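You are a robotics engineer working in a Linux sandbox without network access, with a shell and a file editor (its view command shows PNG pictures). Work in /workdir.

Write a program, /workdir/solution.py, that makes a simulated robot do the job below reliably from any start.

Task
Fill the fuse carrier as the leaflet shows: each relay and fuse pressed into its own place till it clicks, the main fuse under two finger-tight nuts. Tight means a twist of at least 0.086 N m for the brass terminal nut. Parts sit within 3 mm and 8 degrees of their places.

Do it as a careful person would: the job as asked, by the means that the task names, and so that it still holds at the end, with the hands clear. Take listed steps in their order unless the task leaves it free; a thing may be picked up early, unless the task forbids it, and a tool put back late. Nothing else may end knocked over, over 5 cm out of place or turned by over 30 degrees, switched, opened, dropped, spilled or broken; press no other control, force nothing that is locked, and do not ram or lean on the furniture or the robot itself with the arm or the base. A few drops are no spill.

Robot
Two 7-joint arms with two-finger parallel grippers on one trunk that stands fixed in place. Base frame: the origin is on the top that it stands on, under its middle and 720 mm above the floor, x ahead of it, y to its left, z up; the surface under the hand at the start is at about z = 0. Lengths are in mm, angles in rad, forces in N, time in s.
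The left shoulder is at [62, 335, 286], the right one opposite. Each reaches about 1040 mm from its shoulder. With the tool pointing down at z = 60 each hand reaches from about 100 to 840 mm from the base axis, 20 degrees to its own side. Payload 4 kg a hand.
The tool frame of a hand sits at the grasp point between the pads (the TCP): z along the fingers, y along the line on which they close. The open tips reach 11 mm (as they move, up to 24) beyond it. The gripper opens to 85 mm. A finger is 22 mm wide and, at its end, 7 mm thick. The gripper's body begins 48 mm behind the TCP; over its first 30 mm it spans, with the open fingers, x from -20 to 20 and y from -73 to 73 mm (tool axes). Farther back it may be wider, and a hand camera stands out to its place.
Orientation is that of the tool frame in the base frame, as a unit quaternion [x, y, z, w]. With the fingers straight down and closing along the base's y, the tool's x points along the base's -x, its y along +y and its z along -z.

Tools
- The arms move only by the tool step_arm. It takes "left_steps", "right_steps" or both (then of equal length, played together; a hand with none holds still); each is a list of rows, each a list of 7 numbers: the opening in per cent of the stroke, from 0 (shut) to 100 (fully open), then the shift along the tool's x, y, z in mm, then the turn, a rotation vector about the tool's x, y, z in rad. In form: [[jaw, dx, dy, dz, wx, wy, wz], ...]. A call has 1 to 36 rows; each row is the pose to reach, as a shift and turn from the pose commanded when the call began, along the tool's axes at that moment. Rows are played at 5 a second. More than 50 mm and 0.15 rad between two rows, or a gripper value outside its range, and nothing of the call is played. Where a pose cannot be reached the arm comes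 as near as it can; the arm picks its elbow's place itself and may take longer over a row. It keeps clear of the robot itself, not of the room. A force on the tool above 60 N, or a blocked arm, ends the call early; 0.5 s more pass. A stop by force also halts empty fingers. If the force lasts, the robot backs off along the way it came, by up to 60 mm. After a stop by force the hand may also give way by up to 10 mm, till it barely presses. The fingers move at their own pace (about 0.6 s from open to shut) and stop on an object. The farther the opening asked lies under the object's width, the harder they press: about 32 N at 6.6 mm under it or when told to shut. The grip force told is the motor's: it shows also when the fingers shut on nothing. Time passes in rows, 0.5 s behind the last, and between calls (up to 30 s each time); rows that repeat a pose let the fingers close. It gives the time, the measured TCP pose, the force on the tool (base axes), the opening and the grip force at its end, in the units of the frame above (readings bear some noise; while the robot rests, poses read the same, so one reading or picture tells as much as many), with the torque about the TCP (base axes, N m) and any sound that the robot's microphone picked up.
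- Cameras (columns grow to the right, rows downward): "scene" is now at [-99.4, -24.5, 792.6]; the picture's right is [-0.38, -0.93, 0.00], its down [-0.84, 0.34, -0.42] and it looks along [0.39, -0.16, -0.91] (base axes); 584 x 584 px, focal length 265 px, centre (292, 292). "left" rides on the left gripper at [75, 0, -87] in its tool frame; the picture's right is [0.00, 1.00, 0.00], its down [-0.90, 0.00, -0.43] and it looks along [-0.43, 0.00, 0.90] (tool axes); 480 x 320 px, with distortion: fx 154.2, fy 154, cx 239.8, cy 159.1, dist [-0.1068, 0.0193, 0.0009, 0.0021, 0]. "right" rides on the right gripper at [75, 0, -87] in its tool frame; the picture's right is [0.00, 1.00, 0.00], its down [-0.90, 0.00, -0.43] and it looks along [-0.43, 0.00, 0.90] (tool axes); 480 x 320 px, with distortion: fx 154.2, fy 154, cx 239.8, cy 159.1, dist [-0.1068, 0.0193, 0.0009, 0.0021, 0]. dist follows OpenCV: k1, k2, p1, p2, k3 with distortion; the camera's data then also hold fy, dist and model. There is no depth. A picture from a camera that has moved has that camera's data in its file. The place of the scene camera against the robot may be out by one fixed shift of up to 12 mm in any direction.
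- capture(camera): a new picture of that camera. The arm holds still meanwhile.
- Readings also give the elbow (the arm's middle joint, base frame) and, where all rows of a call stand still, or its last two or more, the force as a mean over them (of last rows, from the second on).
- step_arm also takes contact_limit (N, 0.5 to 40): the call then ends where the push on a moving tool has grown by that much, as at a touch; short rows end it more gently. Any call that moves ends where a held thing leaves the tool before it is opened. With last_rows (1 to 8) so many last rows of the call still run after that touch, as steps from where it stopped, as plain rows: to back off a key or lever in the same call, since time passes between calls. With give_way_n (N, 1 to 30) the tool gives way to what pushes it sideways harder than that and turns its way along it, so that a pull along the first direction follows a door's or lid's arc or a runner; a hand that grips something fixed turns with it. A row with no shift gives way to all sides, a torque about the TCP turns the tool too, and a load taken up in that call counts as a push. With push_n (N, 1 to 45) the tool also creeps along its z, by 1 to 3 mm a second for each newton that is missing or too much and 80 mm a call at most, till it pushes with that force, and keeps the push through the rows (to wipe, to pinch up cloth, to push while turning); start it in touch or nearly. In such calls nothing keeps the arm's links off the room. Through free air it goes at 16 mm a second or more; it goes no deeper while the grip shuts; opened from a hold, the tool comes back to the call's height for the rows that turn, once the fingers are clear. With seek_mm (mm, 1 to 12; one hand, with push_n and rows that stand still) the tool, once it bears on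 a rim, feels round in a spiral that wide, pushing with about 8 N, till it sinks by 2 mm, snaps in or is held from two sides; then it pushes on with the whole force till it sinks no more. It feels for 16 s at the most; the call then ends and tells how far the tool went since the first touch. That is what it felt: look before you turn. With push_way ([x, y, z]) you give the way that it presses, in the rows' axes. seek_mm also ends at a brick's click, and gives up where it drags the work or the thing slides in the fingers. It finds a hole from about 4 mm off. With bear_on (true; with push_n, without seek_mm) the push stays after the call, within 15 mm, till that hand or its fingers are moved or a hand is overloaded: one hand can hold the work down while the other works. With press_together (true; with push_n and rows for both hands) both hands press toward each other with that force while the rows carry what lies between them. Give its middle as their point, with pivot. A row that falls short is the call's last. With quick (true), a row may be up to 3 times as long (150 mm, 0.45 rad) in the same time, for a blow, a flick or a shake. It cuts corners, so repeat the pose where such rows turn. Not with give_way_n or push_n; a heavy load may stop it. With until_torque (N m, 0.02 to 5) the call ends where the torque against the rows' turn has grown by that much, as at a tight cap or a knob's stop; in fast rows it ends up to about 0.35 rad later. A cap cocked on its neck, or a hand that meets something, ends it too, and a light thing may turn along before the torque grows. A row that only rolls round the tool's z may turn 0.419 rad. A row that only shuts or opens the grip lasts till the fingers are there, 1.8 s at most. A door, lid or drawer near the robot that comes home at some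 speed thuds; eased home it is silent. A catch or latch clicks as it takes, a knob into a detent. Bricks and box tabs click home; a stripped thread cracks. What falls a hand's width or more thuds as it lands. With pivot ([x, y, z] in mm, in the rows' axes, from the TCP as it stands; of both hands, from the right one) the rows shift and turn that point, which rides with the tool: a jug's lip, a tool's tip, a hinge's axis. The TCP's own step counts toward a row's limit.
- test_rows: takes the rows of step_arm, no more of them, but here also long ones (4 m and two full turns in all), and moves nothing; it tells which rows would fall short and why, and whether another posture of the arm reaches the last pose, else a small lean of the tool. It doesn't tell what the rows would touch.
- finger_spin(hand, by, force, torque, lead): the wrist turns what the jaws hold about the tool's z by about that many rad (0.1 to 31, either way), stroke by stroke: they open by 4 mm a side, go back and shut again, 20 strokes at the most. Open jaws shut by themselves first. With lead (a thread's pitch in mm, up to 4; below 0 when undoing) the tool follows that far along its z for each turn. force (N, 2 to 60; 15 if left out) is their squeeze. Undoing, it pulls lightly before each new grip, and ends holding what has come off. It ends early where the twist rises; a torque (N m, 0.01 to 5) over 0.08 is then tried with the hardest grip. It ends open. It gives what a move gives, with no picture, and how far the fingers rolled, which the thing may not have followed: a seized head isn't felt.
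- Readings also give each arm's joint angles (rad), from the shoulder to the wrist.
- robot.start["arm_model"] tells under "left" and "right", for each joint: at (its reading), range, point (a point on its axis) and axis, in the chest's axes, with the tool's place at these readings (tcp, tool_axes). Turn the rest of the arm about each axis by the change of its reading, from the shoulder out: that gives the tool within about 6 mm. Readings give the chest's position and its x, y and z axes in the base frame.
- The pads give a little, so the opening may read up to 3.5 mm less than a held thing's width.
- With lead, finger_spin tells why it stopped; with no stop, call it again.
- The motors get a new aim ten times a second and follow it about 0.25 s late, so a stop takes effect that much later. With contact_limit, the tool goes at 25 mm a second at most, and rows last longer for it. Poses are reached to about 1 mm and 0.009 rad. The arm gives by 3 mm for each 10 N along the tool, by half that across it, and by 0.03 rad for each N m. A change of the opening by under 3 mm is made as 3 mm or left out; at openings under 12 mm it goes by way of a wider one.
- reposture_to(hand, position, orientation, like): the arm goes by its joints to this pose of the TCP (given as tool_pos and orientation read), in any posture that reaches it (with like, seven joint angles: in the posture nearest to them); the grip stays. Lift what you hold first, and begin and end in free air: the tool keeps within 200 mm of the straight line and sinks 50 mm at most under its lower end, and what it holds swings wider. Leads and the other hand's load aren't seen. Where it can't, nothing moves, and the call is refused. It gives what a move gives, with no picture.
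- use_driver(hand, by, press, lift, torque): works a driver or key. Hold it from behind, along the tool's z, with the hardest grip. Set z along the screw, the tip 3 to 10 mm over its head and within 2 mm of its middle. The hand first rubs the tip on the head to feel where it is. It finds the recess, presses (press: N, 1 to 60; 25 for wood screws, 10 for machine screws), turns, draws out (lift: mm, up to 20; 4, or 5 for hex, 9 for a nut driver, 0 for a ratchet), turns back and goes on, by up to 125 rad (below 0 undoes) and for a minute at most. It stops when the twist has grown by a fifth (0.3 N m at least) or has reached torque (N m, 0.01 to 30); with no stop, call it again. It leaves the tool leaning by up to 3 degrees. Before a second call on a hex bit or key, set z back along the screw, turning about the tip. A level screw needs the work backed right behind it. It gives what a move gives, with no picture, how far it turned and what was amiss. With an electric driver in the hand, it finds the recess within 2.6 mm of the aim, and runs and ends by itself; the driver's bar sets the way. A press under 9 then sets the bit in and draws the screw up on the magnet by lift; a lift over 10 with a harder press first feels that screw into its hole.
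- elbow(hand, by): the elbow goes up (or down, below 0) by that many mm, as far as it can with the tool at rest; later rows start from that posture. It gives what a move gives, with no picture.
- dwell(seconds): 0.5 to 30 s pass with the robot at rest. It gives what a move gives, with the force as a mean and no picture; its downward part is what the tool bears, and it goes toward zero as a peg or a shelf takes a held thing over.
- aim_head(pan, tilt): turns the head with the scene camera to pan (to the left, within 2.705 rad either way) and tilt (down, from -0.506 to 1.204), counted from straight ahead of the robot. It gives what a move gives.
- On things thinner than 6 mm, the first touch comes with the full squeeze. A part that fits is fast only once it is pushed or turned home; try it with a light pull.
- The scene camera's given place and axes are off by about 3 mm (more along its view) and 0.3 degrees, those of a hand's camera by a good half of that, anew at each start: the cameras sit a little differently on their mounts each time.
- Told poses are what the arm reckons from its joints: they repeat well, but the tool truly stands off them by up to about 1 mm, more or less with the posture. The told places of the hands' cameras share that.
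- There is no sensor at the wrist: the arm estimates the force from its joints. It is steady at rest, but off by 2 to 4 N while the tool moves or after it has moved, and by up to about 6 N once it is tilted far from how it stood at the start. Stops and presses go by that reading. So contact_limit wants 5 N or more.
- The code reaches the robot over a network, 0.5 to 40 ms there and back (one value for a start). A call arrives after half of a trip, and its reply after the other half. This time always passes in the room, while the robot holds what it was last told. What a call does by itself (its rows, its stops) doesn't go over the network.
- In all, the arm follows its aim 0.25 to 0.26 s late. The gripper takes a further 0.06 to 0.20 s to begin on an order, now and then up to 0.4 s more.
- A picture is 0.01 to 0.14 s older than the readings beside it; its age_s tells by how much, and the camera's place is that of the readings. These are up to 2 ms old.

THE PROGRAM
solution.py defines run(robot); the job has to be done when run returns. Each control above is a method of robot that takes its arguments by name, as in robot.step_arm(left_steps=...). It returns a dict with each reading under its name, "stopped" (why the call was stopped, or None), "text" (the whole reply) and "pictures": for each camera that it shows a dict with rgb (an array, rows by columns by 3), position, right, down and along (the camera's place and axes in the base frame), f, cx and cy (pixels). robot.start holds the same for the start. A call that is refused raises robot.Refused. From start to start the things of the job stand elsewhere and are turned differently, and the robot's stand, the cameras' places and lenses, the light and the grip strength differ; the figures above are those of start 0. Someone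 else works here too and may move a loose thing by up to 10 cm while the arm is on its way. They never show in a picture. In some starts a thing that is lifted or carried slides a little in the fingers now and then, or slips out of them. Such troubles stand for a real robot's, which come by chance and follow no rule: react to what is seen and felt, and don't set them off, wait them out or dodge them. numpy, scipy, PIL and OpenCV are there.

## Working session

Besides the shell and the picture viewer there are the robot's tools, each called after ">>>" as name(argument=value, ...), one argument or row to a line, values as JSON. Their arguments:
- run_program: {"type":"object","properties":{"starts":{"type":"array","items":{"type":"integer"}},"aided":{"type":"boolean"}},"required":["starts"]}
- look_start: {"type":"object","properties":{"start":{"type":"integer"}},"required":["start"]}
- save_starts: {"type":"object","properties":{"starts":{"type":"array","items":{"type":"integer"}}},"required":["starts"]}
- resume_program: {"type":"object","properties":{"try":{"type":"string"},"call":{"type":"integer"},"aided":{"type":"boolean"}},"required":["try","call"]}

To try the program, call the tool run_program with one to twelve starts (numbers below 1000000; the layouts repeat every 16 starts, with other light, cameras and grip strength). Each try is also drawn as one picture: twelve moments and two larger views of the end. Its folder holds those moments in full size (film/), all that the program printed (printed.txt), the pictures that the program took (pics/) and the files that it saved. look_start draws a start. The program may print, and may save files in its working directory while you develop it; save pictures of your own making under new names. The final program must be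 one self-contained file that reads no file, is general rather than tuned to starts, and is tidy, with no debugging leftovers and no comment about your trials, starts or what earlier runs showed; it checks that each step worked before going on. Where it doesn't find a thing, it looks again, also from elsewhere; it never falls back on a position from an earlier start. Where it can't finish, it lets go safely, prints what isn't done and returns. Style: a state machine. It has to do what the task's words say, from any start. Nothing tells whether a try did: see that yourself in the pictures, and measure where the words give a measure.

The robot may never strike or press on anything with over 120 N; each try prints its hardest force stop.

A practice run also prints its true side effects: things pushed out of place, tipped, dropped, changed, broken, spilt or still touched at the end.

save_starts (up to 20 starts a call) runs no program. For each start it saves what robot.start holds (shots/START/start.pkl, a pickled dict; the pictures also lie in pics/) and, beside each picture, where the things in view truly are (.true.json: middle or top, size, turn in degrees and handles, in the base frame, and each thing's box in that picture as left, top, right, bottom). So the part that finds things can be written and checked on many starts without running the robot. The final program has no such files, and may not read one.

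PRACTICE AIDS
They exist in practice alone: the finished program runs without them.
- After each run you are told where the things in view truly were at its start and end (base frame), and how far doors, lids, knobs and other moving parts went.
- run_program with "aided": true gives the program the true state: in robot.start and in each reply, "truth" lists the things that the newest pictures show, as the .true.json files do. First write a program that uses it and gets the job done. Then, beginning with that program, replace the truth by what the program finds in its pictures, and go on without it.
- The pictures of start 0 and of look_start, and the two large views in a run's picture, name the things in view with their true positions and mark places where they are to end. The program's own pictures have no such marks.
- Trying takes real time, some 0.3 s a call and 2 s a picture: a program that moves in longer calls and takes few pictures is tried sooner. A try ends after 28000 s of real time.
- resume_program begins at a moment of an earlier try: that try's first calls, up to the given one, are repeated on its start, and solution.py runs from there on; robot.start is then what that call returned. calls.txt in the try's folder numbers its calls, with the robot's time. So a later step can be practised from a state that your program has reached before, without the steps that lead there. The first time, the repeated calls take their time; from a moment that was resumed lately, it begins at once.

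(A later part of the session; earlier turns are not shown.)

```bash
cd /workdir; ls; wc -l src/* dev/*; cat src/10_base.py src/15_shapes.py
```

```text
dev
pics
runs
shots
solution.py
src
start0
tmp
    106 src/10_base.py
    190 src/15_shapes.py
     62 src/20_chain.py
     83 src/25_room.py
    130 src/30_view.py
    158 src/35_furniture.py
    315 src/40_parts.py
    425 src/45_arm.py
    314 src/50_plan.py
     36 src/55_search.py
    376 src/60_job.py
  34283 dev/Q.pkl
     49 dev/ba.py
     34 dev/base.py
      0 dev/carriers.pkl
     19 dev/dbg.py
     65 dev/exp.py
    138 dev/fake.py
     51 dev/geo.py
     19 dev/job1.py
     11 dev/kin0.py
     11 dev/lay.py
     29 dev/ld.py
     11 dev/m2.py
     27 dev/m3.py
     20 dev/m4.py
      5 dev/many.sh
      9 dev/meas1.py
      7 dev/sh.py
     25 dev/t1.py
     15 dev/t10.py
     16 dev/t11.py
     14 dev/t2.py
     15 dev/t3.py
     25 dev/t4.py
     20 dev/t5.py
      9 dev/t6.py
     17 dev/t7.py
     12 dev/t8.py
     30 dev/t9.py
     20 dev/tr.py
  37201 total
"""Fills the fuse carrier as its leaflet shows.

Lengths are in mm, angles in rad, forces in N; poses are 4 x 4 matrices in the base frame.
"""
import functools
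import itertools
import math
import re

import cv2
import numpy as np
from scipy import ndimage
from scipy.optimize import least_squares
from scipy.spatial.transform import Rotation

HANDS = ("left", "right")
X, Y, Z = np.eye(3)
DOWN = np.diag([-1.0, 1.0, -1.0])


class Trouble(Exception):
    """A step didn't work out; the message says how that showed."""


# ---------------------------------------------------------------- poses

def unit(v):
    v = np.asarray(v, float)
    return v / np.linalg.norm(v)


def turn(vector):
    return cv2.Rodrigues(np.array(vector, float))[0]


def turn_of(rotation):
    return Rotation.from_matrix(rotation).as_rotvec()


def turn_onto(a, b):
    """The least rotation that takes direction a to direction b."""
    axis = np.cross(a, b)
    if np.linalg.norm(axis) < 1e-9:
        axis = np.cross(a, np.eye(3)[np.abs(a).argmin()])
    return turn(unit(axis) * math.acos(np.clip(np.dot(unit(a), unit(b)), -1, 1)))


def pose(position=(0, 0, 0), rotation=np.eye(3)):
    matrix = np.eye(4)
    matrix[:3, :3], matrix[:3, 3] = rotation, position
    return matrix


def inverse(matrix):
    return pose(-matrix[:3, :3].T @ matrix[:3, 3], matrix[:3, :3].T)


def moved(matrix, shift):
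    return pose(matrix[:3, 3] + shift, matrix[:3, :3])


def backed(tool, distance):
    """A tool pose drawn back along its fingers."""
    return moved(tool, -distance * tool[:3, 2])


def rolled_by(matrix, angle):
    """A pose turned about its own z."""
    return matrix @ pose(rotation=spins(angle, 2))


def twisted(matrix, vector):
    """A pose turned about its own origin by a rotation vector in the outer axes."""
    return pose(matrix[:3, 3], turn(vector) @ matrix[:3, :3])


def apply(matrix, points):
    return np.asarray(points, float) @ matrix[:3, :3].T + matrix[:3, 3]


def apart(a, b):
    """Distance and angle between two poses."""
    cosine = (np.trace(a[:3, :3].T @ b[:3, :3]) - 1) / 2
    return np.linalg.norm(a[:3, 3] - b[:3, 3]), math.acos(min(1.0, max(-1.0, cosine)))


def between(a, b, share):
    step = turn(share * turn_of(a[:3, :3].T @ b[:3, :3]))
    return pose(a[:3, 3] + share * (b[:3, 3] - a[:3, 3]), a[:3, :3] @ step)


def wrap(angle):
    return (angle + math.pi) % (2 * math.pi) - math.pi


def spins(angles, axis):
    """Stack of rotations about the y (1) or z (2) axis."""
    c, s = np.cos(angles), np.sin(angles)
    out = np.zeros(np.shape(angles) + (3, 3))
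    i, j = (axis + 1) % 3, (axis + 2) % 3
    out[..., axis, axis] = 1
    out[..., i, i] = out[..., j, j] = c
    out[..., j, i], out[..., i, j] = s, -s
    return out


# ---------------------------------------------------------------- shapes

class Solid:
    """A box, or with a radius a cylinder about its frame's z."""

    def __init__(self, frame, half, radius=0.0, material=None):
        self.frame, self.half, self.radius, self.material = frame, np.array(half, float), radius, material

    def placed(self, frame):
        return Solid(frame @ self.frame, self.half, self.radius, self.material)

    def corners(self, margin=0.0):
        if self.radius:
            angles = np.arange(12) * math.pi / 6
            ring = (self.radius + margin) * np.c_[np.cos(angles), np.sin(angles)]
        else:
            ring = (self.half[:2] + margin) * [(-1, -1), (1, -1), (1, 1), (-1, 1)]
        height = self.half[2] + margin
        return apply(self.frame, np.c_[np.vstack([ring, ring]), np.repeat([-height, height], len(ring))])


def block(x, y, half_x, half_y, low, high, material=None):
    return Solid(pose((x, y, (low + high) / 2)), (half_x, half_y, (high - low) / 2), 0, material)


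def disc(x, y, radius, low, high, material=None):
    return Solid(pose((x, y, (low + high) / 2)), (0, 0, (high - low) / 2), radius, material)


def rod(start, end, radius):
    span = np.subtract(end, start)
    return Solid(pose(start + span / 2, turn_onto(Z, span)), (0, 0, np.linalg.norm(span) / 2), radius)


def placed(solids, frame):
    return [solid.placed(frame) for solid in solids]


class Bulk:
    """Many solids, for distance queries."""

    def __init__(self, solids):
        self.solids = solids
        frames = np.array([solid.frame for solid in solids]).reshape(-1, 4, 4)
        self.axes = frames[:, :3, :3].transpose(1, 2, 0).astype(np.float32)
        self.origins = np.einsum("bi,bij->jb", frames[:, :3, 3], frames[:, :3, :3]).astype(np.float32)
        self.halves = np.array([solid.half for solid in solids], np.float32).reshape(-1, 3).T
        self.radii = np.array([solid.radius for solid in solids], np.float32)

    def distances(self, points, which=slice(None)):
        """A table of the distances from points to solids."""
        points, axes = np.reshape(points, (-1, 3)).astype(np.float32), self.axes[:, :, which]
        local = (points @ axes.reshape(3, -1)).reshape(len(points), 3, axes.shape[2])
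        out = np.maximum(np.abs(local - self.origins[:, which]) - self.halves[:, which], 0) ** 2
        return np.sqrt(np.maximum(np.sqrt(out[:, 0] + out[:, 1]) - self.radii[which], 0) ** 2 + out[:, 2])

    def distance(self, points):
        """Each point's distance from the nearest solid; zero inside one."""
        return self.distances(points).min(axis=1, initial=1e4).reshape(np.shape(points)[:-1])

    def near(self, point, reach):
        return Bulk([solid for solid, far in zip(self.solids, self.distances(point)[0]) if far < reach])


class Kind:
    """A sort of part. Its frame sits in the middle of its outer box, turned as in the carrier."""

    def __init__(self, name, solids, marks, rests, seat, entry, symmetry):
        self.name, self.solids = name, solids
        self.marks = marks          # flat patches on it: holes and print
        self.rests = rests          # the directions that may point up when it lies; the likeliest comes first
        self.seat = seat            # height of its middle over the carrier's top when it is home
        self.entry = entry          # how far it sinks from the rim of its place
        self.symmetry = symmetry    # how many turns about z fit the place
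        self.corners = np.vstack([solid.corners() for solid in solids])
        core = np.vstack([solid.corners() for solid in solids if solid.material != "metal"])
        self.low, self.high = core.min(axis=0), core.max(axis=0)


MAIN = Kind("main fuse",
            [block(0, 0, 12.7, 9.5, -6.5, 6.5, "body")]
            + [block(x, 0, 10.8, 8, -3.3, -1.8, "metal") for x in (-23.5, 23.5)],
            [disc(x, 0, 4.6, -3.3, -1.8, "hole") for x in (-25.4, 25.4)], (Z, Y), 8.6, 16.2, 2)
NUT = Kind("nut", [disc(0, 0, 7.1, -3.5, 5.5, "body"), disc(0, 0, 8.5, -5.5, -3.5, "body")],
           [], (Z, -Z, X), 12.6, 14.4, 2)
RELAY = Kind("relay",
             [block(0, 0, 14, 14, -7.5, 18.5, "body"), block(8, 0, 0.4, 3.15, -18.5, -7.5, "metal")]
             + [block(x, y, 3.15, 0.4, -18.5, -7.5, "metal") for x, y in ((0, 8.4), (0, -8.4), (-8.4, 0))],
             [], (-Y, X, Z, -Z), 7.5, 11.0, 1)
CARTRIDGE = Kind("cartridge fuse", [block(0, 0, 6, 7, -13.5, 11.3, "body"), block(0, 0, 6, 7, 11.3, 13.5, "cap")],
                 [], (X, Y, Z, -Z), -1.0, 14.5, 2)
BLADE = Kind("blade fuse",
             [block(0, 0, 14.6, 4.5, -4.5, 17.1, "body")]
             + [block(x, 0, 4, 0.4, -17.1, -4.5, "metal") for x in (-8, 8)], [], (-Y, X, Z, -Z), 4.5, 12.6, 2)

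# The leaflet's steps in their order: kind, colour and place (x ahead, y to the left) on the carrier.
LEAFLET = (
    [(MAIN, "red", 0, -107.5), (NUT, "brass", -25.4, -107.5), (NUT, "brass", 25.4, -107.5)]
    + [(RELAY, colour, 40, 76 - 45 * i) for i, colour in enumerate(("black", "grey", "black", "blue"))]
    + [(CARTRIDGE, colour, 45 - 45 * i, 119) for i, colour in enumerate(("pink", "green", "yellow"))]
    + [(BLADE, colour, -35, 81 - 23 * i)
       for i, colour in enumerate(("green", "yellow", "red", "orange", "yellow", "blue", "green"))])
SORTS = list(dict.fromkeys((kind, colour) for kind, colour, _, _ in LEAFLET))

# The carrier's frame lies in the middle of its top. Openings are x, y and their half sizes.
CARRIER_HEIGHT = 42.0
OPENINGS = np.array(
    [(x, y, 7, 8) for kind, _, x, y in LEAFLET if kind is CARTRIDGE]
    + [(x + dx, y + dy, hx, hy) for kind, _, x, y in LEAFLET if kind is RELAY
       for dx, dy, hx, hy in ((0, 8.4, 4.4, 1.7), (0, -8.4, 4.4, 1.7), (8, 0, 1.7, 4.4), (-8.4, 0, 4.4, 1.7))]
    + [(x + dx, y, 5.3, 1.7) for kind, _, x, y in LEAFLET if kind is BLADE for dx in (-8, 8)])
HOUSING = block(0, 0, 68.5, 135, -36, 0)
STUDS = [disc(x, y, radius, 0, high) for kind, _, x, y in LEAFLET if kind is NUT
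         for radius, high in ((9, 5), (4, 21.5))]
CABLE = np.array([(64, 50, -12), (88, 44, -14), (108, 22, -20), (118, 0, -24), (120, -42, -24)], float)
CARRIER = ([HOUSING, block(0, 0, 71.5, 157, -42, -36)]
           + [disc(x, y, 6, -36, -31) for x in (-58, 58) for y in (-147, 147)]
           + [rod(a - 3 * unit(b - a), b + 3 * unit(b - a), 9) for a, b in zip(CABLE, CABLE[1:])])

# The rack's frame lies in the middle of its top, the leaflet's in the middle of its foot.
RACK = block(0, 0, 56.5, 83, -18, 0)
RACK_HEIGHT = 18.0
SHEET_SLOPE = pose(rotation=turn(-0.94 * Y))
SHEET = block(160, 0, 172, 224, -6, 6).placed(SHEET_SLOPE)
LEAFLET_STAND = [SHEET, block(120, 0, 75, 224, 0, 60), block(160, 0, 35, 224, 60, 170)]

# The robot's own post and mast, in the base frame.
POST = [disc(0, 0, 49, 0, 40), block(-16, 0, 95, 24, 40, 106), rod((-30, 0, 100), (-140, 0, 740), 40),
        block(-150, 0, 70, 100, 740, 850)]

CAMERA_MOUNT = pose((75, 0, -87.2), Rotation.from_matrix(
    np.array([Y, (-0.9026, 0, -0.4305), (-0.4305, 0, 0.9026)]).T).as_matrix())
FULL_GAP = 85.0
PAD_HALF = 11.0


def tip_reach(gap):
    """How far the finger tips stand beyond the TCP at an opening."""
    return math.sqrt(57.5 ** 2 - (gap / 2 - 5.7) ** 2) - 33


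@functools.lru_cache(maxsize=None)
def hand_solids(gap):
    """The gripper and its camera in the tool frame; the fingers come first."""
    tip, half = tip_reach(gap), gap / 2
    finger = [(11, half, half + 7.5, tip - 5, tip), (11, half, half + 12.5, tip - 31, tip - 5),
              (14, half, half + 22, tip - 38, tip - 31), (20, half, half + 35, tip - 48, tip - 38),
              (20, min(half, 10), min(half + 50, 76), -48, tip - 48)]
    return ([block(0, side * (inner + outer) / 2, x, (outer - inner) / 2, low, high)
             for x, inner, outer, low, high in finger for side in (-1, 1)]
            + [block(0, 0, 20, 75, -85, -48), block(0, 0, 22, 45, -100, -85), block(0, 0, 41, 45, -145, -100),
               block(-41, 0, 14, 19, -119, -81), block(55, 0, 15, 8, -125, -100), block(86, 0, 18, 14, -114, -80)])


@functools.lru_cache(maxsize=None)
def hand_bulk(gap):
    return Bulk(hand_solids(gap))


@functools.lru_cache(maxsize=None)
def hand_skin(gap):
    """Points on the hand's skin, closest on the fingers, with the extra room that each of them wants.

    They are sorted into cells, for which the middles and reaches are given as well.
    """
    points = []
    for solid in hand_solids(gap):
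        step = 3.7 if solid.frame[2, 3] > tip_reach(gap) - 31 else 11
        axes = [np.linspace(-half, half, math.ceil(2 * half / step) + 1) for half in solid.half]
        grid = np.stack(np.meshgrid(*axes), axis=-1).reshape(-1, 3)
        points.append(apply(solid.frame, grid[(np.abs(grid) == solid.half).any(axis=1)]))
    points = np.vstack(points)
    extra = np.clip(0.15 * (tip_reach(gap) - points[:, 2] - 35), 0, 12)
    size = np.where(extra > 0, 50, 13)[:, None]
    middles, cell = np.unique((np.floor(points / size) + 0.5) * size, axis=0, return_inverse=True)
    cell = cell.ravel()
    reaches = ndimage.maximum(np.linalg.norm(points - middles[cell], axis=1) + extra, cell, range(len(middles)))
    return points, extra, cell, middles, reaches


def hand_clearance(tool, gap, bulk, enough=3.5):
    """How much room the hand has in a pose, up to what is enough."""
    points, extra, cell, middles, reaches = hand_skin(round(gap))
    close = bulk.distances(apply(tool, middles)) < reaches[:, None] + enough
    rows = close.any(axis=1)[cell]
    if not rows.any():
        return enough
    return min(enough, (bulk.distances(apply(tool, points[rows]), close.any(axis=0)).min(axis=1) - extra[rows]).min())
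```

```bash
cd /workdir; cat src/20_chain.py src/25_room.py src/30_view.py src/35_furniture.py
```

```text
# ---------------------------------------------------------------- arm kinematics

class Chain:
    """Closed-form kinematics of one arm; the first joint is the free parameter."""

    FIRST_JOINT = np.arange(-2.8, 2.81, 0.14)
    FLIP = np.diag([-1.0, -1.0, 1.0])

    def __init__(self, model, chest):
        points = np.array(model["point"] + [model["tcp"]], float)
        axes = np.array(model["axis"], float)
        for i, angle in enumerate(model["at"]):
            back = turn(-unit(axes[i]) * angle)
            points[i + 1:] = (points[i + 1:] - points[i]) @ back.T + points[i]
            axes[i + 1:] = axes[i + 1:] @ back.T
        self.sign = np.sign(axes.sum(axis=1))
        self.range = np.array(model["range"], float)
        self.shoulder = np.array([*points[0, :2], points[1, 2]]) + chest
        self.upper, self.fore, self.hand = np.diff(points[[1, 3, 5, 7], 2])
        self.offsets = points[2, 1] - points[0, 1], points[5, 1] - points[2, 1]

    def forward(self, joints):
        """Elbows, wrists, tool positions and tool rotations for a stack of postures."""
        a = np.atleast_2d(joints) * self.sign
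        r = spins(a[:, 0], 2) @ spins(a[:, 1], 1)
        elbow = self.shoulder + r[:, :, 1] * self.offsets[0]
        r = r @ spins(a[:, 2], 2)
        elbow = elbow + r @ [0, self.offsets[1], self.upper]
        r = r @ spins(a[:, 3], 1)
        wrist = elbow + r[:, :, 2] * self.fore
        r = r @ spins(a[:, 4], 2) @ spins(a[:, 5], 1) @ spins(a[:, 6], 2) @ self.FLIP
        return elbow, wrist, wrist + r[:, :, 2] * self.hand, r

    def postures(self, tool, first=FIRST_JOINT):
        """All postures within the joints' ranges that reach a tool pose."""
        a1 = np.tile(first * self.sign[0], 2)
        side = np.repeat([1.0, -1.0], len(first))
        u = (tool[:3, 3] - self.hand * tool[:3, 2] - self.shoulder) @ spins(a1, 2) - self.offsets[0] * Y
        c4 = ((u ** 2).sum(axis=1) - self.offsets[1] ** 2 - self.upper ** 2 - self.fore ** 2)
        c4 /= 2 * self.upper * self.fore
        a4 = np.arccos(np.clip(c4, -1, 1))
        vx, vy, vz = self.fore * np.sin(a4), self.offsets[1], self.upper + self.fore * np.cos(a4)
        rest = vx ** 2 + vy ** 2 - u[:, 1] ** 2
        ok = (rest > 0) & (a4 > self.range[3, 0]) & (a4 < self.range[3, 1])
        if not ok.any():
            return np.zeros((0, 7))
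        a1, a4, u, vx, vz, wx = a1[ok], a4[ok], u[ok], vx[ok], vz[ok], side[ok] * np.sqrt(rest[ok])
        a3 = np.arctan2(u[:, 1], wx) - np.arctan2(vy, vx)
        a2 = np.arctan2(u[:, 0], u[:, 2]) - np.arctan2(wx, vz)
        r = spins(a1, 2) @ spins(a2, 1) @ spins(a3, 2) @ spins(a4, 1)
        w = r.transpose(0, 2, 1) @ tool[:3, :3] @ self.FLIP
        a = np.c_[a1, a2, a3, a4, np.arctan2(w[:, 1, 2], w[:, 0, 2]),
                  np.arccos(np.clip(w[:, 2, 2], -1, 1)), np.arctan2(w[:, 2, 1], -w[:, 2, 0])]
        mirrored = a * [1, 1, 1, 1, 1, -1, 1] + [0, 0, 0, 0, math.pi, 0, math.pi]
        joints = wrap(np.vstack([a, mirrored]) * self.sign)
        return joints[self.slack(joints).min(axis=1) > 0]

    def slack(self, joints):
        """How far each joint is from its nearer end."""
        return np.minimum(joints - self.range[:, 0], self.range[:, 1] - joints)


# ---------------------------------------------------------------- what stands and lies about

class Thing:
    """A part that has been seen."""

    def __init__(self, kind, colour, frame, merit=0.0, others=()):
        self.kind, self.colour, self.frame = kind, colour, frame
        self.merit = merit          # how well the pictures bear it out, from 0 to 1
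        self.others = others        # the other sorts that it might be
        self.blur = 0.0             # millimetres to a pixel in the best picture of it
        self.examined = False       # it was seen from close by and from two sides
        self.failures = 0           # tries to take it that came to nothing

    @property
    def middle(self):
        return self.frame[:3, 3]

    @property
    def sort(self):
        return self.kind, self.colour

    @property
    def name(self):
        return f"{self.colour} {self.kind.name}"

    def solids(self):
        return placed(self.kind.solids, self.frame)


class Room:
    """The bench and all that is known to be on it."""

    def __init__(self, shoulders):
        self.columns = [disc(x, y, radius, low, z + high) for x, y, z in shoulders
                        for radius, low, high in ((50, 0, 0), (62, z - 55, 60))]
        self.bench = None           # lowest and highest x and y
        self.carrier = self.leaflet = self.rack = None
        self.loose = []
        self.fitted = {}

    def furniture(self):
        known = ((CARRIER + STUDS, self.carrier), (LEAFLET_STAND, self.leaflet), ([RACK], self.rack))
        return [solid for shape, frame in known if frame is not None for solid in placed(shape, frame)]

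    def fixtures(self):
        return POST + self.columns + self.furniture()

    def bounds(self):
        """The top, and walls round the bench's far edge and its sides."""
        if self.leaflet is None:
            return [block(0, 0, 3000, 3000, -500, 0), block(1000, 0, 500, 3000, 0, 280)]
        (_, right), (far, left) = self.bench
        return [block(0, 0, 3000, 3000, -500, 0), block(far + 500, 0, 500, 3000, 0, 2000),
                block(0, right - 500, 3000, 500, 0, 2000), block(0, left + 500, 3000, 500, 0, 2000)]

    def fitted_solids(self):
        return [solid for thing in self.fitted.values() for solid in thing.solids()]

    def solids(self, but=None):
        loose = [solid for thing in self.loose if thing is not but for solid in thing.solids()]
        return self.bounds() + self.fixtures() + self.fitted_solids() + loose

    def place(self, step):
        """The frame of a step's part when it is home."""
        kind, _, x, y = LEAFLET[step]
        return self.carrier @ pose((x, y, kind.seat))

    def hidden(self, target, tool):
        """How far the fixtures stand between a hand's camera and a part at a point, from 0 to 1."""
        eye = apply(tool, CAMERA_MOUNT[:3, 3])
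        line = np.linspace(target + 30 * unit(eye - target), eye, 30)
        return float(ramp(Bulk(self.fixtures()).distance(line).min(), 14, 4))

    def on_bench(self, points, margin):
        flat = np.asarray(points)[..., :2]
        return ((flat > self.bench[0] + margin) & (flat < self.bench[1] - margin)).all(axis=-1)

    def tops(self):
        """The raised level faces that a part may lie on: their frames and half sizes."""
        faces = ((self.carrier, HOUSING.half[:2]), (self.rack, RACK.half[:2]))
        return [(frame, half) for frame, half in faces if frame is not None]


# ---------------------------------------------------------------- pictures

class View:
    """One picture with the place of its camera."""

    def __init__(self, picture, mount_error=np.eye(4)):
        axes = np.array([picture["right"], picture["down"], picture["along"]], float).T
        self.told = pose(picture["position"], Rotation.from_matrix(axes).as_matrix())
        self.camera = self.told @ mount_error
        self.rgb = picture["rgb"].astype(np.float32)
        self.focal = np.array([picture["f"], picture.get("fy", picture["f"])], float)
        self.centre = np.array([picture["cx"], picture["cy"]], float)
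        self.distortion = np.array(picture.get("dist", np.zeros(5)), float)
        self.free = np.ones(self.rgb.shape[:2], np.uint8)     # not hidden by the robot
        self.bare = self.free.copy()                          # nothing but the bench's top is expected
        self.wood = np.zeros_like(self.free)                  # the rack is expected
        self.tints = None

    @property
    def eye(self):
        return self.camera[:3, 3]

    def project(self, points, camera=None):
        camera = self.camera if camera is None else camera
        local = (np.asarray(points, float) - camera[:3, 3]) @ camera[:3, :3]
        depth = np.maximum(local[..., 2], 1e-3)
        x, y = np.clip(local[..., 0] / depth, -4, 4), np.clip(local[..., 1] / depth, -4, 4)
        k1, k2, p1, p2, k3 = self.distortion
        r2 = x * x + y * y
        gain = 1 + r2 * (k1 + r2 * (k2 + r2 * k3))
        return self.centre + self.focal * np.stack([x * gain + 2 * p1 * x * y + p2 * (r2 + 2 * x * x),
                                                    y * gain + p1 * (r2 + 2 * y * y) + 2 * p2 * x * y], axis=-1)

    def hit(self, pixels, height):
        """Where the rays of pixels meet a level plane."""
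        lens = np.array([[self.focal[0], 0, self.centre[0]], [0, self.focal[1], self.centre[1]], [0, 0, 1]])
        pixels = np.asarray(pixels, float)
        flat = cv2.undistortPointsIter(pixels.reshape(-1, 1, 2), lens, self.distortion, None, None, (3, 30, 1e-6))
        rays = np.c_[flat[:, 0], np.ones(len(flat))] @ self.camera[:3, :3].T
        points = self.eye + rays * ((height - self.eye[2]) / np.minimum(rays[:, 2:], -1e-3))
        return points.reshape(pixels.shape[:-1] + (3,))

    def scale(self, point):
        """Millimetres to a pixel at a point."""
        return np.linalg.norm(point - self.eye, axis=-1) / self.focal[0]

    def slant(self, point):
        """The angle from straight down at which a point is seen."""
        return np.arccos((self.eye[2] - point[..., 2]) / np.linalg.norm(self.eye - point, axis=-1))

    def sample(self, image, points, smooth=cv2.INTER_LINEAR):
        """An image's values at a two-dimensional array of points in space."""
        pixels = self.project(points).astype(np.float32)
        return cv2.remap(image, pixels[..., 0], pixels[..., 1], smooth)

    def shows(self, points, mask=None):
        """Which points lie in the picture and aren't hidden."""
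        points = np.asarray(points, float)
        pixels = self.project(points).round().astype(int)
        inside = ((pixels >= 0) & (pixels < self.free.shape[::-1])).all(axis=-1)
        inside &= (points - self.eye) @ self.camera[:3, 2] > 8
        pixels[~inside] = 0
        return inside & ((self.free if mask is None else mask)[pixels[..., 1], pixels[..., 0]] > 0)

    def cover(self, solids, margin):
        """The mask of the pixels that some solids take up."""
        mask = np.zeros_like(self.free)
        for solid in solids:
            corners = solid.corners(margin)
            low, high = np.split(corners, 2)
            cuts = np.linspace(0, 1, math.ceil(solid.half[2] / 25) + 2)[:, None, None]
            rings = low + cuts * (high - low)
            rings = rings[:, :, None] + np.arange(6)[:, None] / 6 * (np.roll(rings, 1, axis=1) - rings)[:, :, None]
            rings = rings.reshape(len(cuts), -1, 3)
            ahead = (rings - self.eye) @ self.camera[:3, 2] > 8
            pixels = np.clip(self.project(rings), -3000, 3000).round().astype(np.int32)
            for i in range(len(cuts) - 1):
                outline = pixels[i:i + 2][ahead[i:i + 2]]
                if len(outline) > 2:
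                    cv2.fillConvexPoly(mask, cv2.convexHull(outline), 1)
        return mask

    def expect(self, room, behind):
        """Notes where the bare top should show; behind are further solids that hide it, but no part."""
        height, width = self.free.shape
        pixels = np.stack(np.meshgrid(np.arange(2, width, 4), np.arange(2, height, 4)), axis=-1)
        on_top = room.on_bench(self.hit(pixels, 0), 8).astype(np.uint8)
        self.bare = cv2.resize(on_top, (width, height), interpolation=cv2.INTER_NEAREST)
        self.bare &= self.free & (1 - self.cover(room.furniture() + room.fitted_solids() + behind, 2.5))
        if room.rack is not None:
            self.wood = self.cover(placed([RACK], room.rack), 4)


def level_grid(frame, xs, ys):
    """Points of a frame's xy plane; rows go with x, columns with y."""
    x, y = np.meshgrid(xs, ys, indexing="ij")
    return apply(frame, np.stack([x, y, np.zeros_like(x)], axis=-1))


def soft_box(offsets, half, blur):
    return 0.5 * (np.tanh((offsets + half) / blur) - np.tanh((offsets - half) / blur))


def ramp(values, low, high):
    return np.clip((values - low) / (high - low), 0, 1)


def greenness(rgb):
    return (rgb[..., 1] - np.maximum(rgb[..., 0], rgb[..., 2])) / (rgb[..., 1] + 8)


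def climb(score, start, steps, rounds):
    """Pattern search for the greatest score; the steps are halved once in each round."""
    best, steps = np.array(start, float), np.array(steps, float)
    top = score(best)
    for _ in range(rounds):
        for _ in range(12):
            before = top
            for step in np.diag(steps):
                for trial in (best + step, best - step):
                    value = score(trial)
                    if value > top:
                        best, top = trial, value
                        break
            if top == before:
                break
        steps /= 2
    return best, top


# ---------------------------------------------------------------- finding the bench, carrier, leaflet and rack

def find_bench(view):
    """Outline of the green bench top as lowest and highest x and y."""
    xs, ys = np.arange(-300, 1000, 5.0), np.arange(-1200, 1200, 5.0)
    green = (greenness(view.sample(view.rgb, level_grid(pose(), xs, ys))) > 0.06).astype(np.uint8)
    green = cv2.morphologyEx(green, cv2.MORPH_OPEN, np.ones((9, 9), np.uint8))
    rows, columns = np.nonzero(green)
    if len(rows) < 5000:
        return None
    return np.array([[xs[rows.min()], ys[columns.min()]], [xs[rows.max()], ys[columns.max()]]])


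def foreign(view, grid):
    """For points in space: 1 where the picture shows something else than the top, -1 on it, 0 where hidden."""
    return (1 - 2 * ramp(greenness(view.sample(view.rgb, grid)), 0.03, 0.1)) * view.shows(grid).astype(np.float32)


def best_match(frames, xs, ys, template_xs, template_ys, score_map):
    """The frame and score of the best match over some level frames; score_map rates all shifts on a grid."""
    best = (-np.inf, None)
    for frame in frames:
        score = score_map(level_grid(frame, xs, ys))
        i, j = np.unravel_index(score.argmax(), score.shape)
        if score[i, j] > best[0]:
            best = (score[i, j], frame @ pose((xs[i] - template_xs[0], ys[j] - template_ys[0], 0)))
    return best


def find_carrier(view, bench):
    """The carrier's frame from afar: a slab with two rows of white labels."""
    step = 3.0
    x, y = np.arange(-90, 90.1, step), np.arange(-177, 177.1, step)
    slab = np.outer(soft_box(x, 70, 3), soft_box(y, 148, 6)).astype(np.float32)
    labels = sum(np.outer(soft_box(x - at, 4, 3), soft_box(y - 10, 80, 4)) for at in (17, -59))
    labels = labels[8:-8, 16:-16].astype(np.float32)

    def score_map(grid):
        blue = view.sample(view.rgb, grid)[8:-8, 16:-16, 2]
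        return (cv2.matchTemplate(foreign(view, grid), slab, cv2.TM_CCOEFF_NORMED)
                + cv2.matchTemplate(blue, labels, cv2.TM_CCOEFF_NORMED))

    frames = [pose(Z * CARRIER_HEIGHT, turn(Z * yaw)) for yaw in np.radians(np.arange(-24, 25, 3))]
    score, frame = best_match(frames, np.arange(0, bench[1, 0] - 100, step), np.arange(*bench[:, 1], step),
                              x, y, score_map)
    return frame if score > 0.9 else None


def find_leaflet(view, room):
    """The leaflet's frame: a big pale sheet with the green top before it and on both sides."""
    sheet = level_grid(SHEET_SLOPE, np.arange(3, 200, 10.0), np.arange(-205, 206, 10.0)).reshape(1, -1, 3)
    sides = level_grid(SHEET_SLOPE, np.arange(3, 200, 10.0), (-245, -235, -225, -215, 215, 225, 235, 245))
    before = level_grid(SHEET_SLOPE, np.arange(-37, 0, 10.0), np.arange(-245, 246, 10.0))
    around = np.hstack([sides.reshape(1, -1, 3), before.reshape(1, -1, 3)])

    def frame_at(place):
        return pose((place[0], place[1], 0), turn(Z * place[2]))

    def score(place):
        frame = frame_at(place)
        return (foreign(view, apply(frame, sheet)).sum() - foreign(view, apply(frame, around)).sum()) / sheet.shape[1]

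    (_, right), (far, left) = room.bench
    starts = [(x, y, 0) for x in np.arange(room.carrier[0, 3] + 110, far - 120, 25)
              for y in np.arange(right + 260, left - 260, 40)]
    if not starts:
        return None
    place, top = climb(score, max(starts, key=score), (12, 20, 0.06), 4)
    return frame_at(place) if top > 0.5 else None


def wooden(rgb):
    red, green, blue = np.moveaxis(rgb + 1, -1, 0)
    return (blue < 0.8 * red) & (blue > 0.15 * red) & (green > 0.6 * red) & (green < 0.92 * red)


def find_rack(views, carrier):
    """The rack's frame: the wooden block beside the carrier."""
    step = 1.0 if min(view.eye[2] for view in views) < 500 else 2.0
    x, y = np.arange(-70, 70.1, step), np.arange(-96, 96.1, step)
    inner = np.outer(soft_box(x, RACK.half[0], 1.5), soft_box(y, RACK.half[1], 1.5))
    template = ((2 * inner - 1) / inner.sum()).astype(np.float32)
    woods = [wooden(view.rgb).astype(np.float32) for view in views]

    def score_map(grid):
        seen = np.array([view.shows(grid) for view in views])
        wood = np.array([view.sample(image, grid) for view, image in zip(views, woods)])
        votes = (2 * np.where(seen, wood, 1).min(axis=0) - 1) * seen.any(axis=0)
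        return cv2.matchTemplate(votes.astype(np.float32), template, cv2.TM_CCORR)

    level = moved(carrier, Z * (RACK_HEIGHT - CARRIER_HEIGHT))
    score, frame = best_match([level], np.arange(-220, 220, step), np.arange(-480, 480, step), x, y, score_map)
    if score < 0.25:
        return None
    frames = [twisted(frame, Z * yaw) for yaw in np.radians(np.arange(-12, 12.1, 1))]
    return best_match(frames, np.arange(-90, 90, step), np.arange(-116, 116, step), x, y, score_map)[1]


def openings_in(view, carrier, reach):
    """The carrier's openings that a near picture shows, as points on the carrier and their pixels.

    The whole pattern is matched first, up to reach from where it is expected, then each opening on its own.
    """
    grey = view.rgb.mean(axis=2)
    x, y = np.arange(-62, 62.1), np.arange(-80, 135.1)
    pattern = sum(np.outer(soft_box(x - ox, hx, 1), soft_box(y - oy, hy, 1)) for ox, oy, hx, hy in OPENINGS[3:])
    pattern = (pattern - cv2.GaussianBlur(pattern, (0, 0), 4)).astype(np.float32)

    def score_map(grid):
        flat = view.sample(grey, grid) + 4
        darkness = 1 - flat / (cv2.medianBlur(flat.clip(0, 255).astype(np.uint8), 15) + 1.0)
        return cv2.matchTemplate((ramp(darkness, 0.1, 0.6) * view.shows(grid)).astype(np.float32), pattern, cv2.TM_CCORR)

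    if reach:
        frames = [twisted(carrier, Z * yaw) for yaw in np.radians(np.arange(-4.5, 4.6, 1.5))]
        carrier = best_match(frames, np.arange(x[0] - reach, x[-1] + reach), np.arange(y[0] - reach, y[-1] + reach),
                             x, y, score_map)[1]
    points, pixels, step, play = [], [], 0.25, 14
    for ox, oy, hx, hy in OPENINGS:
        x, y = (np.arange(-half - 2.25, half + 2.26, step) for half in (hx, hy))
        x, y = x - x.mean(), y - y.mean()
        centre = carrier @ pose((ox, oy, 0))
        if view.scale(centre[:3, 3]) > 1.9 or not view.shows(level_grid(centre, x[[0, -1]], y[[0, -1]])).all():
            continue
        template = (1 - np.outer(soft_box(x, hx, 1), soft_box(y, hy, 1))).astype(np.float32)
        xs, ys = (v[0] + step * np.arange(-play, len(v) + play) for v in (x, y))
        match = cv2.matchTemplate(view.sample(grey, level_grid(centre, xs, ys), cv2.INTER_CUBIC), template,
                                  cv2.TM_CCOEFF_NORMED)
        peak = np.array(np.unravel_index(match.argmax(), match.shape))
        if match.max() > 0.82 and peak.min() > 0 and peak.max() < 2 * play:
            shift = step * (np.array(ndimage.center_of_mass(np.maximum(match - match.max() + 0.02, 0))) - play)
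            points.append((ox, oy, 0))
            pixels.append(view.project(apply(centre, [*shift, 0])))
    return np.array(points).reshape(-1, 3), np.array(pixels).reshape(-1, 2)


def nudged(frame, twist):
    return frame @ pose(twist[:3], turn(twist[3:]))


def fit_carrier(views, sightings, carrier, carrier_play, mount_play):
    """Fits the carrier's frame and a correction of the camera's place to the openings seen.

    The plays say how far each of the six shifts and turns may be off.
    """
    plays = np.concatenate([carrier_play, mount_play])

    def misfit(values):
        twist = values * plays
        frame, error = nudged(carrier, twist[:6]), nudged(np.eye(4), twist[6:])
        errors = [(view.project(apply(frame, points), view.camera @ error) - pixels).ravel() / 0.25
                  for view, (points, pixels) in zip(views, sightings)]
        return np.concatenate(errors + [values])

    twist = least_squares(misfit, np.zeros(12), loss="soft_l1").x * plays
    return nudged(carrier, twist[:6]), nudged(np.eye(4), twist[6:])
```

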